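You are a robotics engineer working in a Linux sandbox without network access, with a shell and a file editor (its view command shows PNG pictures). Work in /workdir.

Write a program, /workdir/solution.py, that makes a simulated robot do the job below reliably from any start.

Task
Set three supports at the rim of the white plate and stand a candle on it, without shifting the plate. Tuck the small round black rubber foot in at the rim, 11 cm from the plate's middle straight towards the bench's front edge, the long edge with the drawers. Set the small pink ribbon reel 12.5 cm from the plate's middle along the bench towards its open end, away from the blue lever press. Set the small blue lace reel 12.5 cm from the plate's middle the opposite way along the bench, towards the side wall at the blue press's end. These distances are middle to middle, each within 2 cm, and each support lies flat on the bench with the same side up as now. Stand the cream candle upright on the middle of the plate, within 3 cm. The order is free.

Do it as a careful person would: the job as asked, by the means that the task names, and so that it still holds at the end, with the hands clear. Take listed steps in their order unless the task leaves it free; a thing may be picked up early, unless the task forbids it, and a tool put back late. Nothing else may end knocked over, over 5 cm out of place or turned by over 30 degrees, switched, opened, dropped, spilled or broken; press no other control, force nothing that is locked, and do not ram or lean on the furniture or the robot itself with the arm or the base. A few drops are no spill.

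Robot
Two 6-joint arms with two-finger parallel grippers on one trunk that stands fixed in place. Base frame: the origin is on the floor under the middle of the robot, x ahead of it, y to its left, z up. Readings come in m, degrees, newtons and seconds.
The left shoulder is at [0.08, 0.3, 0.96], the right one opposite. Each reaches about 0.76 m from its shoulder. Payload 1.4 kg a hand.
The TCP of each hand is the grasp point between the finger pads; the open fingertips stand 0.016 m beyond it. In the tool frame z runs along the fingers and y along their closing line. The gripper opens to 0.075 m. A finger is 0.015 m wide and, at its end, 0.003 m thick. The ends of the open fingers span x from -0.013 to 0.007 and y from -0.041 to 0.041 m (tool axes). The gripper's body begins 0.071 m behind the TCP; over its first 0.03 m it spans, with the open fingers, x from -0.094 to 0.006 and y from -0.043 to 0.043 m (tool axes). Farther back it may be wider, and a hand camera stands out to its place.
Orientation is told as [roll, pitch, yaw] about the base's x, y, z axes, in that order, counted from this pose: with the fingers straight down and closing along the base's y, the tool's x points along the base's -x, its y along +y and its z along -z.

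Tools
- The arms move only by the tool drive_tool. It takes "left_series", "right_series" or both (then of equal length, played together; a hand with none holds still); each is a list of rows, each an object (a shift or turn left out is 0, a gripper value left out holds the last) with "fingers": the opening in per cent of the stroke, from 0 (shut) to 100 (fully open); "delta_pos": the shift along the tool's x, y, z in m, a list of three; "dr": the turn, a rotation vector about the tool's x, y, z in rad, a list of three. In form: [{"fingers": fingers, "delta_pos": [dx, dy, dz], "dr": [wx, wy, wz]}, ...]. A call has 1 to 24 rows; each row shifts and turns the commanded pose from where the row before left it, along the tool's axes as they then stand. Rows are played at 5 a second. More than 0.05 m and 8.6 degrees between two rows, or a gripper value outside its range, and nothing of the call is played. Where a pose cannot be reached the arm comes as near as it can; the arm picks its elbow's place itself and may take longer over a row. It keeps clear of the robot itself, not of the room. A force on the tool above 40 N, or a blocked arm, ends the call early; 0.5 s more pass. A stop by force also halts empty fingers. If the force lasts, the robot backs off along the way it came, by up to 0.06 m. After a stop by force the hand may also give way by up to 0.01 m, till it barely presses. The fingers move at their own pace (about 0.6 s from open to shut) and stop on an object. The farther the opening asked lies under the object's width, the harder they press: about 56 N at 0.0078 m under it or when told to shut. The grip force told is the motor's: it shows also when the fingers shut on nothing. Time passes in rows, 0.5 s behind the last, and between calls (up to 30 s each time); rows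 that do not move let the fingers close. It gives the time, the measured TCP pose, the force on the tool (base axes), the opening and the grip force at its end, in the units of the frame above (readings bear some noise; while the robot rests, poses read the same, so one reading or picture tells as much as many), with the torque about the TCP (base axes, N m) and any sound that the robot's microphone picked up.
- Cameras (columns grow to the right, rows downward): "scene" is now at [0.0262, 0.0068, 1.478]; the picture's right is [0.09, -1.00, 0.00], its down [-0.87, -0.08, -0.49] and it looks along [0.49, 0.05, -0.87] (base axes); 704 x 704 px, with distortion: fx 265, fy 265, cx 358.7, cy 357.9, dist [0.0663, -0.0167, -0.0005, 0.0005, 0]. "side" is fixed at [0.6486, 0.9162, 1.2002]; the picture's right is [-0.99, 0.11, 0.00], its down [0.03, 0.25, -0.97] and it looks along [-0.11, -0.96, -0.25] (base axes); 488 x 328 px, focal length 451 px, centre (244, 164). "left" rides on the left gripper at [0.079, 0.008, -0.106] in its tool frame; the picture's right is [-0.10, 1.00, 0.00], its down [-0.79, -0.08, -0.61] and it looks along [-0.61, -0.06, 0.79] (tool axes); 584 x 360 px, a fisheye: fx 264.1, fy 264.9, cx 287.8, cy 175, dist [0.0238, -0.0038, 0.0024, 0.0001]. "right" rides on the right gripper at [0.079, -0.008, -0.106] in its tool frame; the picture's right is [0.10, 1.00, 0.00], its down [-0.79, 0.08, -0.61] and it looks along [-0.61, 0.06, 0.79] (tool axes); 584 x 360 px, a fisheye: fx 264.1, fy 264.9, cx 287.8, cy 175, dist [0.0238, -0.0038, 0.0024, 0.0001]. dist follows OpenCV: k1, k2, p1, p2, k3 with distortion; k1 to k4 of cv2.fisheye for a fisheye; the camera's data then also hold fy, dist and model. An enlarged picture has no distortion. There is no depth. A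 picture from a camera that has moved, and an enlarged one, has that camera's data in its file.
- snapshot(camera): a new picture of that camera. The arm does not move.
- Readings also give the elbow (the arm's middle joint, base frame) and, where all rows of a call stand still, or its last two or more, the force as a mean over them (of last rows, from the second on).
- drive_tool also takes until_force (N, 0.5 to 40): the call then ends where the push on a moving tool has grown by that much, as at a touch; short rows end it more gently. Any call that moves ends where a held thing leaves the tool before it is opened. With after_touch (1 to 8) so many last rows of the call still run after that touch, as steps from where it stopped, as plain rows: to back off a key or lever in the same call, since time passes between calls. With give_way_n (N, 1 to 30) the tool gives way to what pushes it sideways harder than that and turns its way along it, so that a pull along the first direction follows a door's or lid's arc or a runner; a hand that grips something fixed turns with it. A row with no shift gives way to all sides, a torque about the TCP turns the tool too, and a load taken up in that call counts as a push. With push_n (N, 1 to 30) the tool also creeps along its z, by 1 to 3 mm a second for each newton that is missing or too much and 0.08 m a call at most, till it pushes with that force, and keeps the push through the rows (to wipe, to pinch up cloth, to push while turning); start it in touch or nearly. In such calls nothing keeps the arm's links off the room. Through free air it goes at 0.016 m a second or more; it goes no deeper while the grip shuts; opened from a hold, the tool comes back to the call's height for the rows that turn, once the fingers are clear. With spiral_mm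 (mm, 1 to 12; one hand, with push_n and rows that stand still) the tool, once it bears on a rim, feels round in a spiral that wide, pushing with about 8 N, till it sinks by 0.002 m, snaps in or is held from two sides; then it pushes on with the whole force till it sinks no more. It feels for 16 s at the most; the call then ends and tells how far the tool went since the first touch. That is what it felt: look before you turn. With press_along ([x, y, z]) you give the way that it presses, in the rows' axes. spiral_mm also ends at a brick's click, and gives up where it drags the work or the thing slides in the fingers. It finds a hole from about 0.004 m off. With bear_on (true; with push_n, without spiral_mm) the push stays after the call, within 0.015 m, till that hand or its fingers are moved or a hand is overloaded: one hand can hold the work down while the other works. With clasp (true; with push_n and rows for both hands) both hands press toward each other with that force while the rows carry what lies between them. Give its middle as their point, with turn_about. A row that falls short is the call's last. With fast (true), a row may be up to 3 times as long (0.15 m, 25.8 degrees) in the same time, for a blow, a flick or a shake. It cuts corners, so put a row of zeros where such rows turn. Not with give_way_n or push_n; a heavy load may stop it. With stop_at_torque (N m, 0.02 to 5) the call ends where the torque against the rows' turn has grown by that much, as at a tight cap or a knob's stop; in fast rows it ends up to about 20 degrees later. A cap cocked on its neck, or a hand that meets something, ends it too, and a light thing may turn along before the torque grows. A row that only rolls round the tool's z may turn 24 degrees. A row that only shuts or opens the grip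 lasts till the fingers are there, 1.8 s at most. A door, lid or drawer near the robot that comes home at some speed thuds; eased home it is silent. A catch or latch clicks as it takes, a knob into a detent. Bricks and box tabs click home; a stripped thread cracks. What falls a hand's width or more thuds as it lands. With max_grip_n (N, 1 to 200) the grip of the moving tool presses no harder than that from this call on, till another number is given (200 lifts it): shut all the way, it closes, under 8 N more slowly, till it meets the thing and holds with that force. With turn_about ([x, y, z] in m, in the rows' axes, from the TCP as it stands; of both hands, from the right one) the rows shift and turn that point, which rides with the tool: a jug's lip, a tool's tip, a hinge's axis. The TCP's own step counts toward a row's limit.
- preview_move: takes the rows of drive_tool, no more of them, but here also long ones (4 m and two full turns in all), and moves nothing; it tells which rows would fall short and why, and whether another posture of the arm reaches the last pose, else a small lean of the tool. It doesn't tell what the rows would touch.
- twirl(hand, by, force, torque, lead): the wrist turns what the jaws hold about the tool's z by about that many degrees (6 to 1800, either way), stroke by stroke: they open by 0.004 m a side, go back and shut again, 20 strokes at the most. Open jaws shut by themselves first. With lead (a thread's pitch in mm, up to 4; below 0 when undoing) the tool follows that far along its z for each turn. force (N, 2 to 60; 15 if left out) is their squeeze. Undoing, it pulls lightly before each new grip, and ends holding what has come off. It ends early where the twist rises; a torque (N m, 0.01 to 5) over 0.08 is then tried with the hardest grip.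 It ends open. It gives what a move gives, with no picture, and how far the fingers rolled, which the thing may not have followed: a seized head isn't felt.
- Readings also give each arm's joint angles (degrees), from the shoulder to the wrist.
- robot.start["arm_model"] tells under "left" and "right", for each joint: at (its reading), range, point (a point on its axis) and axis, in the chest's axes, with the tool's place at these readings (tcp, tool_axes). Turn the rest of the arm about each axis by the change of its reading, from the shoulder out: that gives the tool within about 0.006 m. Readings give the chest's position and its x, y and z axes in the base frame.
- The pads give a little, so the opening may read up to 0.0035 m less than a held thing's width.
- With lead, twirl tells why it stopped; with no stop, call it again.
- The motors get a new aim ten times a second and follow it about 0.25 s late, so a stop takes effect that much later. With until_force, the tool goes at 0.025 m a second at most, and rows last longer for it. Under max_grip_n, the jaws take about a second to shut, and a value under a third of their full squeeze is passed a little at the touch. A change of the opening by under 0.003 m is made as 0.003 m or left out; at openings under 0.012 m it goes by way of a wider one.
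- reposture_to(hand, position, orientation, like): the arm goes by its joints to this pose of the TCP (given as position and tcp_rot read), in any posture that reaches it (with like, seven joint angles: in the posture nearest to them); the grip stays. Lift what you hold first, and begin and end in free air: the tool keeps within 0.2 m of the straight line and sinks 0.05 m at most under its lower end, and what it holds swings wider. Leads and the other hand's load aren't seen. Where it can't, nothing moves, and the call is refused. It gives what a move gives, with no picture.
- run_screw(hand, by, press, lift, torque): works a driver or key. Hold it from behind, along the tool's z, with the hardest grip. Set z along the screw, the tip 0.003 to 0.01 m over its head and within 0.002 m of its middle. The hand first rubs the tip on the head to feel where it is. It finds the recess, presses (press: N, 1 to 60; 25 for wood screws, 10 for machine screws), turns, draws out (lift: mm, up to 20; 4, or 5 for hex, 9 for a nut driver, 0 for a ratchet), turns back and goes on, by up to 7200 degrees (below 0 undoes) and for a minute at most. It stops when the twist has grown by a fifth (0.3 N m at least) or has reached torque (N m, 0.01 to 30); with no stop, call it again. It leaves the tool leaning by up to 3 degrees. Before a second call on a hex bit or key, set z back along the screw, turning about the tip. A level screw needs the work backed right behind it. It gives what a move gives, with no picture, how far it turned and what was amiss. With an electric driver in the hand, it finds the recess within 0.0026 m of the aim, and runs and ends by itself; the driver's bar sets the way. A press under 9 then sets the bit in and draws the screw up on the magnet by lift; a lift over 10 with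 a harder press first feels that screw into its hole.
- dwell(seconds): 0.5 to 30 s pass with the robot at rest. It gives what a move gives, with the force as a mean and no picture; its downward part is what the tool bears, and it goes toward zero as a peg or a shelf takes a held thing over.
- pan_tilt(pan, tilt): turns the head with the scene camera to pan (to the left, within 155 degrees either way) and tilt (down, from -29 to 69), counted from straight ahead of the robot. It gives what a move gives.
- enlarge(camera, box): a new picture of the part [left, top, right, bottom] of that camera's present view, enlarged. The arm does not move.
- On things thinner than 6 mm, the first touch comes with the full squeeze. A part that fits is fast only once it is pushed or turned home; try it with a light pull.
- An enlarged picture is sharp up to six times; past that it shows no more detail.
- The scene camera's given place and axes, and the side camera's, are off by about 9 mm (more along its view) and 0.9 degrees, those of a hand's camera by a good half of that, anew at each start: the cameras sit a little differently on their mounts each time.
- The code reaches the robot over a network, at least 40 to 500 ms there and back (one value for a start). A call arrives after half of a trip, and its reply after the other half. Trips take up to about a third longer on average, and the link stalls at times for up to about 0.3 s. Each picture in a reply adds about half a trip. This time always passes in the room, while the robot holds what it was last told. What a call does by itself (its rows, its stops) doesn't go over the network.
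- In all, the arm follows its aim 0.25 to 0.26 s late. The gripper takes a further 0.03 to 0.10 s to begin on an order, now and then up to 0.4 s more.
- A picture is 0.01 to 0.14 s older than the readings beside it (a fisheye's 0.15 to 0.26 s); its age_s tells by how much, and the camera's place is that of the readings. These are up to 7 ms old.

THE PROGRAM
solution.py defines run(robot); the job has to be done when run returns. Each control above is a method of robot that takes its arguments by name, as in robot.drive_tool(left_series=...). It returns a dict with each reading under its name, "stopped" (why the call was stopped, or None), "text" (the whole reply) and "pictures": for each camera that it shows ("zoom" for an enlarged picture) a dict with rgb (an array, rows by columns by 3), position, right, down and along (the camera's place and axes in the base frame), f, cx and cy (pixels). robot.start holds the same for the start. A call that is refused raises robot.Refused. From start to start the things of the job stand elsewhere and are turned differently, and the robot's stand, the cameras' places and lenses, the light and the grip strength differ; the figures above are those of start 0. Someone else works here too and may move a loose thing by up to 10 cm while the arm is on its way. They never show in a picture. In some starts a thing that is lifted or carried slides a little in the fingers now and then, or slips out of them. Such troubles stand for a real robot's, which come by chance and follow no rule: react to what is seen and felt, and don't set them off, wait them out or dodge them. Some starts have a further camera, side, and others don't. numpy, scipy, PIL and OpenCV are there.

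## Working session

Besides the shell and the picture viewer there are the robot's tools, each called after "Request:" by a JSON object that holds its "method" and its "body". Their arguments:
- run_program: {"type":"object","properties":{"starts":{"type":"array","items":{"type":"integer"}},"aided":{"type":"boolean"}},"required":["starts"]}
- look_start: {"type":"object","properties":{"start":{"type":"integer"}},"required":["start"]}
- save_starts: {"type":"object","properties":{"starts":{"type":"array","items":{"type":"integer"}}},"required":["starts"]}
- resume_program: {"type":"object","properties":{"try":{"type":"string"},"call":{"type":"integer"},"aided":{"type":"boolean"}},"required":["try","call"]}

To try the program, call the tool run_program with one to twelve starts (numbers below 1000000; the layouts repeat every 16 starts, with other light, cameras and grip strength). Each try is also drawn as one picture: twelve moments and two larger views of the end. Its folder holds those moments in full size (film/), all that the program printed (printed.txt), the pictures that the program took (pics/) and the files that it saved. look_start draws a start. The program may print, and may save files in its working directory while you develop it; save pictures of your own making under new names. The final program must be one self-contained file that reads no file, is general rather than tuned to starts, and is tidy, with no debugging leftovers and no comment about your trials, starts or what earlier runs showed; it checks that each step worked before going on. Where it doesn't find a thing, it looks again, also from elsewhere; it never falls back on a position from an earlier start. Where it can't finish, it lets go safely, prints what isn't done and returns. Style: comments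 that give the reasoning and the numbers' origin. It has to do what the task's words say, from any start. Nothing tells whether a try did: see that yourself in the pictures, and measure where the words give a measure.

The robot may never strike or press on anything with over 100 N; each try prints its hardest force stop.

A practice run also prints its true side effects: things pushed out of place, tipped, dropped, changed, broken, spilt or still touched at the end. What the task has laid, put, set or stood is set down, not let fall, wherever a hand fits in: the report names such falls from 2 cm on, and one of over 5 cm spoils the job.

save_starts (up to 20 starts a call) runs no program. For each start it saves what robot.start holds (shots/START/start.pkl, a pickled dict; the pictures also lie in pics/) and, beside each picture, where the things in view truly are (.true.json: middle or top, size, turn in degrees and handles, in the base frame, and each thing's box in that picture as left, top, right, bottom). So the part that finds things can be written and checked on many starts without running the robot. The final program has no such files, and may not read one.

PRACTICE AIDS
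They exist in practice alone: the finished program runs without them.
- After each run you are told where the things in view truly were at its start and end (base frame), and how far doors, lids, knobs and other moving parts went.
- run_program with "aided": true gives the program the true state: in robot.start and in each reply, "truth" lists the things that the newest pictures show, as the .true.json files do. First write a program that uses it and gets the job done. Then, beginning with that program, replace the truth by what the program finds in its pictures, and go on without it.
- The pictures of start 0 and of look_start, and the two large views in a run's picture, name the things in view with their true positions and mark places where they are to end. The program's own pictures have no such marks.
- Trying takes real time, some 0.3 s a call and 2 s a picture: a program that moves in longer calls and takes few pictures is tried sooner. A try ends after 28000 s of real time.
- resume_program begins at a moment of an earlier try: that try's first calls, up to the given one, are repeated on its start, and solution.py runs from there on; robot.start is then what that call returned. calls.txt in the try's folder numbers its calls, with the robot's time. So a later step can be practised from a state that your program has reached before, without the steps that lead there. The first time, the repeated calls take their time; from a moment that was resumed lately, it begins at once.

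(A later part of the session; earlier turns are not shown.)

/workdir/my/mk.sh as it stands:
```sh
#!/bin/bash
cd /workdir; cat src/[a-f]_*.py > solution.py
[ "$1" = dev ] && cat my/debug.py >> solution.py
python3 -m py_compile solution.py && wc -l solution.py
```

```bash
cd /workdir && my/mk.sh && wc -l solution.py && python3 -c "import ast;ast.parse(open('solution.py').read())" && md5sum solution.py && sed -n 1,330p solution.py
```

```text
1181 solution.py
1181 solution.py
db3eecb4e85da86f3df148502f9effd4  solution.py
"""Set three supports at the rim of the plate and stand the candle on it.

The head camera maps the bench. One thing at a time is then moved by whichever arm has the
most room for it, and the bench is mapped again, until all four are seen in their places.
The arms read several mm and degrees off, so the hand cameras keep correcting them: all five
things are upright and round, and the outline of such a thing tells where the hand truly is.
"""
from collections import namedtuple
from contextlib import suppress

import cv2
import numpy as np
from scipy import ndimage
from scipy.optimize import least_squares
from scipy.spatial.transform import Rotation

UP = np.array([0.0, 0.0, 1.0])
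FLAT = np.array([1.0, 1.0, 0.0])
STROKE = 0.075          # full opening of a gripper

# The measured sizes of the bench and the things, in metres like all lengths here.
BENCH = 0.86            # height of the bench top
PLATE_FLOOR = 0.005     # the plate's flat middle lies this far above the bench ...
PLATE_WELL = 0.055      # ... and has this radius

PLATE, CANDLE, RIBBON, LACE, FOOT = "plate", "candle", "ribbon reel", "lace reel", "rubber foot"

# radius, height: the thing's size. low, high: (radius, height) of the lower and upper edge that a
# camera sees (of a reel, those of its coloured band); waist: the radius in between.
# probe: how far to either side of an edge the colours are compared.
Shape = namedtuple("Shape", "radius height low high waist probe")
REEL = Shape(0.016, 0.020, (0.0141, 0.0023), (0.0152, 0.0177), 0.0144, 0.0025)
SHAPES = {
    PLATE: Shape(0.105, 0.024, (0.1043, 0.0197), (0.1042, 0.0208), None, 0.004),
    CANDLE: Shape(0.024, 0.100, (0.0232, 0.0015), (0.0228, 0.0995), 0.0239, 0.0017),
    RIBBON: REEL,
    LACE: REEL,
    FOOT: Shape(0.011, 0.009, (0.0102, 0.0006), (0.0103, 0.0083), 0.0108, 0.003),
}

# From the task: each place as (towards the front edge, towards the open end) from the plate's
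# middle, and its tolerance. The tall candle comes first, since it is most in the hands' way.
GOALS = {
    CANDLE: ((0.0, 0.0), 0.03),
    RIBBON: ((0.0, 0.125), 0.02),
    LACE: ((0.0, -0.125), 0.02),
    FOOT: ((0.11, 0.0), 0.02),
}


class Setback(Exception):
    """A step did not work; the hand has to get clear and the bench be looked at again."""


def unit(v):
    return v / np.maximum(np.linalg.norm(v, axis=-1, keepdims=True), 1e-12)


def apart(a, b):
    """Distance as seen from above."""
    return np.hypot(a[..., 0] - b[..., 0], a[..., 1] - b[..., 1])


def ramp(x, low, high):
    return np.clip((x - low) / (high - low), 0, 1)


def grid(*axes):
    return np.stack(np.meshgrid(*axes, indexing="ij"), -1)


def circle(radius, count=24):
    angle = np.linspace(0, 2 * np.pi, count, endpoint=False)
    return radius * np.c_[np.cos(angle), np.sin(angle), 0 * angle]


def cylinder(name, base, axis=UP, spare=0.0):
    """Points round the lower and the upper rim of a thing."""
    shape = SHAPES[name]
    turn = Rotation.from_rotvec(np.cross(UP, axis))
    ring = base + turn.apply(circle(shape.radius + spare))
    return np.r_[ring - spare * axis, ring + (shape.height + spare) * axis]


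# ------------------------------------------------------------------------------------ pictures

class View:
    """A picture with its camera, whose colours are told relative to the bench's wood."""

    def __init__(self, picture, origin=None, axes=None):
        self.picture = picture
        self.origin = np.array(picture["position"], float) if origin is None else origin
        given_axes = np.c_[picture["right"], picture["down"], picture["along"]]
        self.axes = given_axes if axes is None else axes
        self.light = self.red = self.blue = self.colour = None      # set by balance
        self.blind = np.zeros(picture["rgb"].shape[:2], np.uint8)
        if picture.get("model") == "fisheye":       # its corners are black
            v, u = np.indices(self.blind.shape)
            self.blind[np.hypot(u - picture["cx"], v - picture["cy"]) > 1.1 * picture["f"]] = 1

    def project(self, points):
        """The pixels at which the points show, by OpenCV's lens models."""
        c = self.picture
        x, y, z = np.moveaxis((points - self.origin) @ self.axes, -1, 0)
        z, d = np.maximum(z, 1e-3), c.get("dist")
        u, v = x / z, y / z
        if c.get("model") == "fisheye":
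            r = np.hypot(u, v) + 1e-12
            angle = np.arctan(r)
            k = angle / r * np.polyval([*d[3::-1], 1], angle ** 2)
            u, v = u * k, v * k
        elif d is not None:
            r2 = np.minimum(u * u + v * v, 3)       # the polynomial folds back outside the picture
            k = np.polyval([d[4], d[1], d[0], 1], r2)
            u, v = (u * k + 2 * d[2] * u * v + d[3] * (r2 + 2 * u * u),
                    v * k + 2 * d[3] * u * v + d[2] * (r2 + 2 * v * v))
        return np.stack([c["cx"] + c["f"] * u, c["cy"] + c.get("fy", c["f"]) * v], -1)

    def sample(self, image, points):
        """The image's values where the points show; NaN where they don't."""
        uv = (self.project(points) - 0.5).astype(np.float32).reshape(-1, 2)
        sheet = np.resize(uv, (len(uv) // 1000 + 1, 1000, 2))       # remap wants a 2-D layout
        values = cv2.remap(image, sheet, None, cv2.INTER_LINEAR, borderValue=(np.nan,) * 4)
        depth = image.shape[2:]
        return values.reshape(-1, *depth)[:len(uv)].reshape(points.shape[:-1] + depth)

    def cover(self, mask, points):
        """Marks the convex body spanned by the points in a mask."""
        uv = np.clip(self.project(points), -3000, 3000).astype(np.int32)
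        cv2.fillConvexPoly(mask, cv2.convexHull(uv), 1)

    def box(self, point, radius):
        """A square of the picture, for enlarge, that holds a ball round the point."""
        size = np.array(self.blind.shape[::-1])
        half = min(self.picture["f"] * radius / np.linalg.norm(point - self.origin), size.min() / 2)
        middle = np.clip(self.project(point), half, size - half)
        return [int(edge) for edge in (*(middle - half), *(middle + half))]

    def balance(self, top):
        """Takes out brightness and colour cast, by the wood at some points of the bench top.
        light, red and blue are logarithms of ratios, so that shade hardly alters red and blue."""
        log = np.log(cv2.GaussianBlur(self.picture["rgb"].astype(np.float32), (0, 0), 0.7) + 10)
        log[self.blind > 0] = np.nan
        wood = self.sample(log, top)
        wood = wood[np.isfinite(wood[:, 0])]
        if len(wood):
            yellow = wood @ [0.5, 0.5, -1]      # the wood is the yellowest thing on the bench
            log -= np.median(wood[yellow >= np.median(yellow)], 0)
        else:
            log[:] = np.nan
        mix = np.float32([[1 / 3, 1 / 3, 1 / 3], [1, -1, 0], [-0.5, -0.5, 1]]).T
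        self.light, self.red, self.blue = np.moveaxis(log @ mix, -1, 0)
        self.colour = np.exp(log) @ mix * np.float32([0.5, 1, 1])   # edges: shadows count half
        return self

    def likeness(self, name):
        """How well each pixel has a thing's colour, 0 to 1. Against the wood, the plate measures
        0.3 to 0.45 in blue, the candle 0.17 to 0.3, the pink band 0.3 in red and in blue, the blue
        band 1.0 in blue and -0.4 in red, and the foot -1.5 in light. In deep shadow only the wood
        lights a thing, which turns some of the pink band's blue into red."""
        if name == PLATE:
            return ramp(self.blue, 0.13, 0.27) * ramp(self.light, -0.8, -0.45)
        if name == CANDLE:
            return ramp(self.blue, 0.04, 0.18) * ramp(self.light, -0.8, -0.45)
        if name == RIBBON:
            return (ramp(self.red, 0.05, 0.17) * ramp(self.blue, -0.1, 0.05)
                    * ramp(self.red + self.blue, 0.25, 0.45))
        if name == LACE:
            return ramp(self.blue, 0.4, 0.7) * ramp(-self.red, 0.05, 0.2)
        return ramp(-self.light, 0.8, 1.25) * ramp(-self.blue, -1.0, -0.7)

    def foreign(self):
        """1 where the picture shows anything but wood, lit or in shadow."""
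        plain = (self.blue > 0.3) | (np.abs(self.red) > 0.2) | (self.light < -1.2)
        # Sheen makes the wood as pale as soap, but by degrees: judge against the median nearby.
        # A chequer of both extremes over the plainly foreign parts leaves that median unmoved.
        pale = cv2.GaussianBlur(np.nan_to_num(self.blue), (0, 0), self.picture["f"] / 250)
        chequer = np.indices(pale.shape).sum(0) % 2 * 255
        coded = np.where(plain, chequer, np.clip(128 + 400 * pale, 0, 255)).astype(np.uint8)
        level = (cv2.medianBlur(coded, int(0.1 * self.picture["f"]) * 2 + 1) - 128.0) / 400
        return (plain | (pale - level > 0.07)).astype(np.float32)


def outline(name, base, axis, eye, count):
    """Points on the outline that a thing shows to the eye, and the outward normals there. The
    arcs and sides stop short of the corners, where two edges blur into each other."""
    shape = SHAPES[name]
    (low_r, low_z), (high_r, high_z) = shape.low, shape.high
    base = base[..., None, :]
    rise = ((eye - base) @ axis)[..., None]
    toward = eye - base - rise * axis
    limb = np.arccos(np.minimum(low_r / np.linalg.norm(toward, axis=-1, keepdims=True), 0.95))
    toward = unit(toward)
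    across = np.cross(axis, toward)
    spread = np.linspace(-1, 1, 2 * count if name == PLATE else count)[:, None]
    points, tangents = [], []

    def arc(radius, z, angle, sense):
        points.append(base + radius * (np.cos(angle) * toward + np.sin(angle) * across) + z * axis)
        tangents.append(sense * (np.cos(angle) * across - np.sin(angle) * toward))

    if name == PLATE:
        arc(low_r, low_z, 0.96 * spread * limb, 1)
        arc(high_r, high_z, np.pi + 0.96 * spread * (np.pi - limb), 1)
    else:
        arc(low_r, low_z, 0.8 * spread * limb, 1)
        if shape is REEL:       # the upper flange hides the band's upper corners
            arc(high_r, high_z, 0.65 * spread * limb, -1)
        else:
            above = rise > high_z
            far, near = np.pi + 0.85 * spread * (np.pi - limb), 0.8 * spread * limb
            arc(high_r, high_z, np.where(above, far, near), np.where(above, 1, -1))
        levels = np.linspace(0.1, 0.6 if shape is REEL else 0.9,
                             round(0.7 * count * shape.height / (2 * shape.radius)))
        steep = np.mean(unit(eye - base) @ axis) > 0.5      # then that flange hides the sides too
        for side in () if shape is REEL and steep else (1, -1):
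            edge = shape.waist * (np.cos(limb) * toward + side * np.sin(limb) * across)
            points.append(base + edge + (low_z + (high_z - low_z) * levels[:, None]) * axis)
            tangents.append(np.broadcast_to(side * axis, points[-1].shape))
    points = np.concatenate(points, -2)
    return points, unit(np.cross(np.concatenate(tangents, -2), eye - points))


def sieve(view, like, name, bases, axis=UP):
    """The places where the thing's body would look as it should: a quick test before search."""
    shape = SHAPES[name]
    if name == PLATE:
        return bases
    face = bases + 0.9 * shape.radius * unit((view.origin - bases) * FLAT)
    bases = bases[np.fmax(*(view.sample(like, face + share * shape.height * axis)
                            for share in (0.3, 0.55))) > 0.3]
    if shape is REEL:       # its top is bare card, unlike that of a sock or a battery
        return bases[~(view.sample(like, bases + shape.height * axis) > 0.3)]
    if name == CANDLE:      # it is smooth all the way up, and hardly redder than the wood
        toward = unit(np.cross(np.cross(axis, view.origin - bases), axis))
        for aside, top in ((0, 0.087), (-0.6, 0.07), (0.6, 0.07)):      # fingers shade its sides
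            face = bases + shape.radius * unit(toward + aside * np.cross(axis, toward))
            line = face[:, None] + np.arange(0.026, top, 0.004)[:, None] * axis
            roughness = np.linalg.norm(np.diff(view.sample(view.colour, line), 2, axis=1), axis=-1)
            keep = ~((roughness > 0.1).any(1) | (view.sample(view.red, line) > 0.2).any(1))
            bases, toward = bases[keep], toward[keep]
    return bases


def search(view, like, name, bases, axis=UP):
    """Of the given places, the one where the thing's colour best ends at its outline, with a
    score from -1 to 1."""
    shape, best = SHAPES[name], (None, -1.0)
    bases = sieve(view, like, name, bases, axis)
    for part in np.array_split(bases, len(bases) // 4000 + 1) if len(bases) else ():
        points, normals = outline(name, part, axis, view.origin, 7)
        probe = shape.probe * normals
        if name == CANDLE:      # hardly a colour of its own, but long, sharp edges
            far_in, inside, outside, far_out = (view.sample(view.colour, points + k * probe)
                                                for k in (-3, -1, 1, 3))
            jump = np.linalg.norm(outside - inside - (far_out - far_in) / 3, axis=-1)
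            votes = ramp(jump, 0.01, 0.045) * (0.7 + 0.3 * view.sample(like, points - 5 * probe))
        else:
            inside, outside = view.sample(like, points - probe), view.sample(like, points + probe)
            votes = inside * (1 - outside) - 0.5 * (1 - inside)
        score = np.nansum(votes, -1) / np.maximum(np.isfinite(votes).sum(-1), 0.6 * votes.shape[-1])
        if score.max() > best[1]:
            best = part[score.argmax()], score.max()
    return best


def edges(view, like, name, points, normals, reach):
    """Looks along each normal for the edge. Gives its offset, a weight, the size of a pixel there
    and whether the point is in sight at all."""
    pixel = np.linalg.norm(points - view.origin, axis=-1) / view.picture["f"]
    half = int(2 * max(reach / pixel.mean(), 2)) + 6        # in samples, two to a pixel
    offsets = 0.5 * pixel[:, None] * np.arange(-half, half + 1)
    line = points[:, None] + offsets[..., None] * normals[:, None]
    colour, alike = view.sample(view.colour, line), view.sample(like, line)
    # An edge is a jump in colour over 2 px, beyond the smooth shading over 6 px. It counts more
    # with the thing's colour 3 px inside and not outside; but the candle's shaded side takes on
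    # the wood's colour.
    jump = np.linalg.norm(colour[:, 8:-4] - colour[:, 4:-8]
                          - (colour[:, 12:] - colour[:, :-12]) / 3, axis=-1)
    anyway = 1.0 if name == CANDLE else 0.15
    inside, outside = (anyway + alike[:, :-12]) / (1 + anyway), 1 - alike[:, 12:] / (1 + 2 * anyway)
    nearness = np.exp(-0.7 * np.linspace(-1, 1, jump.shape[1]) ** 2)
    merit = np.nan_to_num(jump * inside * outside * nearness)
    row, peak = np.arange(len(points)), merit.argmax(1)
    for _ in range(3):      # climb to the jump's own peak, to a fraction of a sample
        peak = np.clip(np.rint(peak).astype(int), 1, jump.shape[1] - 2)
        before, here, after = (jump[row, peak + k] for k in (-1, 0, 1))
        seen = np.isfinite(alike[row, peak] + alike[row, peak + 12] + alike[:, half])
        bend = np.minimum(2 * (before - 2 * here + after), -1e-6)
        peak = peak + np.nan_to_num(np.clip((before - after) / bend, -1, 1))
    weight = np.where(seen, ramp(merit.max(1), 0.002, 0.012), 0)
    return 0.5 * pixel * (peak + 6 - half), weight, pixel, seen


# covariance: of the base's shift and the axis's turn. seen: the share of the outline that is in
# sight. agree: the share of that which lies on an edge.
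Fit = namedtuple("Fit", "base axis covariance seen agree")


def fit(view, like, name, base, axis=UP, shift=(0.03, 0.03, 0.03), lean=0.08):
    """Fits a thing's outline to the picture's edges; shift and lean say how loose the guess is."""
    first_base, first_axis = base, axis
    prior = np.diag(1 / np.r_[shift, lean, lean, lean] ** 2)
    # Coarse to fine; at the end an edge is good to 0.7 px, and the shape's model to 0.4 mm.
    for reach in max(SHAPES[name].probe, 0.0025) * np.array([2, 1.5, 1, 0.7, 0.4, 0.4]):
        points, normals = outline(name, base, axis, view.origin, 20)
        offset, weight, pixel, seen = edges(view, like, name, points, normals, reach)
        slope = np.c_[normals, np.cross(points - base, normals)]
        pull = prior @ np.r_[first_base - base, np.cross(axis, first_axis)]
        noise, step = np.hypot(0.7 * pixel, 0.0004), np.zeros(6)
        for scale in reach * 0.7 ** np.arange(8):       # stray edges lose their say by degrees
            stray = (offset - slope @ step) / np.maximum(1.5 * noise, scale)
            say = weight / noise ** 2 / (1 + stray ** 2) / 3    # neighbours err alike, by threes
            information = slope.T @ (say[:, None] * slope) + prior
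            step = np.linalg.solve(information, slope.T @ (say * offset) + pull)
        base, axis = base + step[:3], Rotation.from_rotvec(step[3:]).apply(axis)
    on_edge = (weight > 0.5) & (np.abs(offset - slope @ step) < 2 * noise)
    return Fit(base, axis, np.linalg.inv(information), seen.mean(),
               on_edge.sum() / max(seen.sum(), 1))


def fingertip(view, guess):
    """The pixel of a black fingertip near the guessed point, or None without a bright ground."""
    mm = 0.001 * view.picture["f"] / np.linalg.norm(guess - view.origin)
    half = int(14 * mm)     # three times the error of the camera's mount
    left, top = view.project(guess).astype(int) - half
    patch = view.picture["rgb"][max(top, 0):top + 2 * half, max(left, 0):left + 2 * half]
    if patch.shape[:2] != (2 * half, 2 * half):
        return None
    grey = cv2.GaussianBlur(patch.astype(np.float32).mean(-1), (0, 0), 0.6)
```

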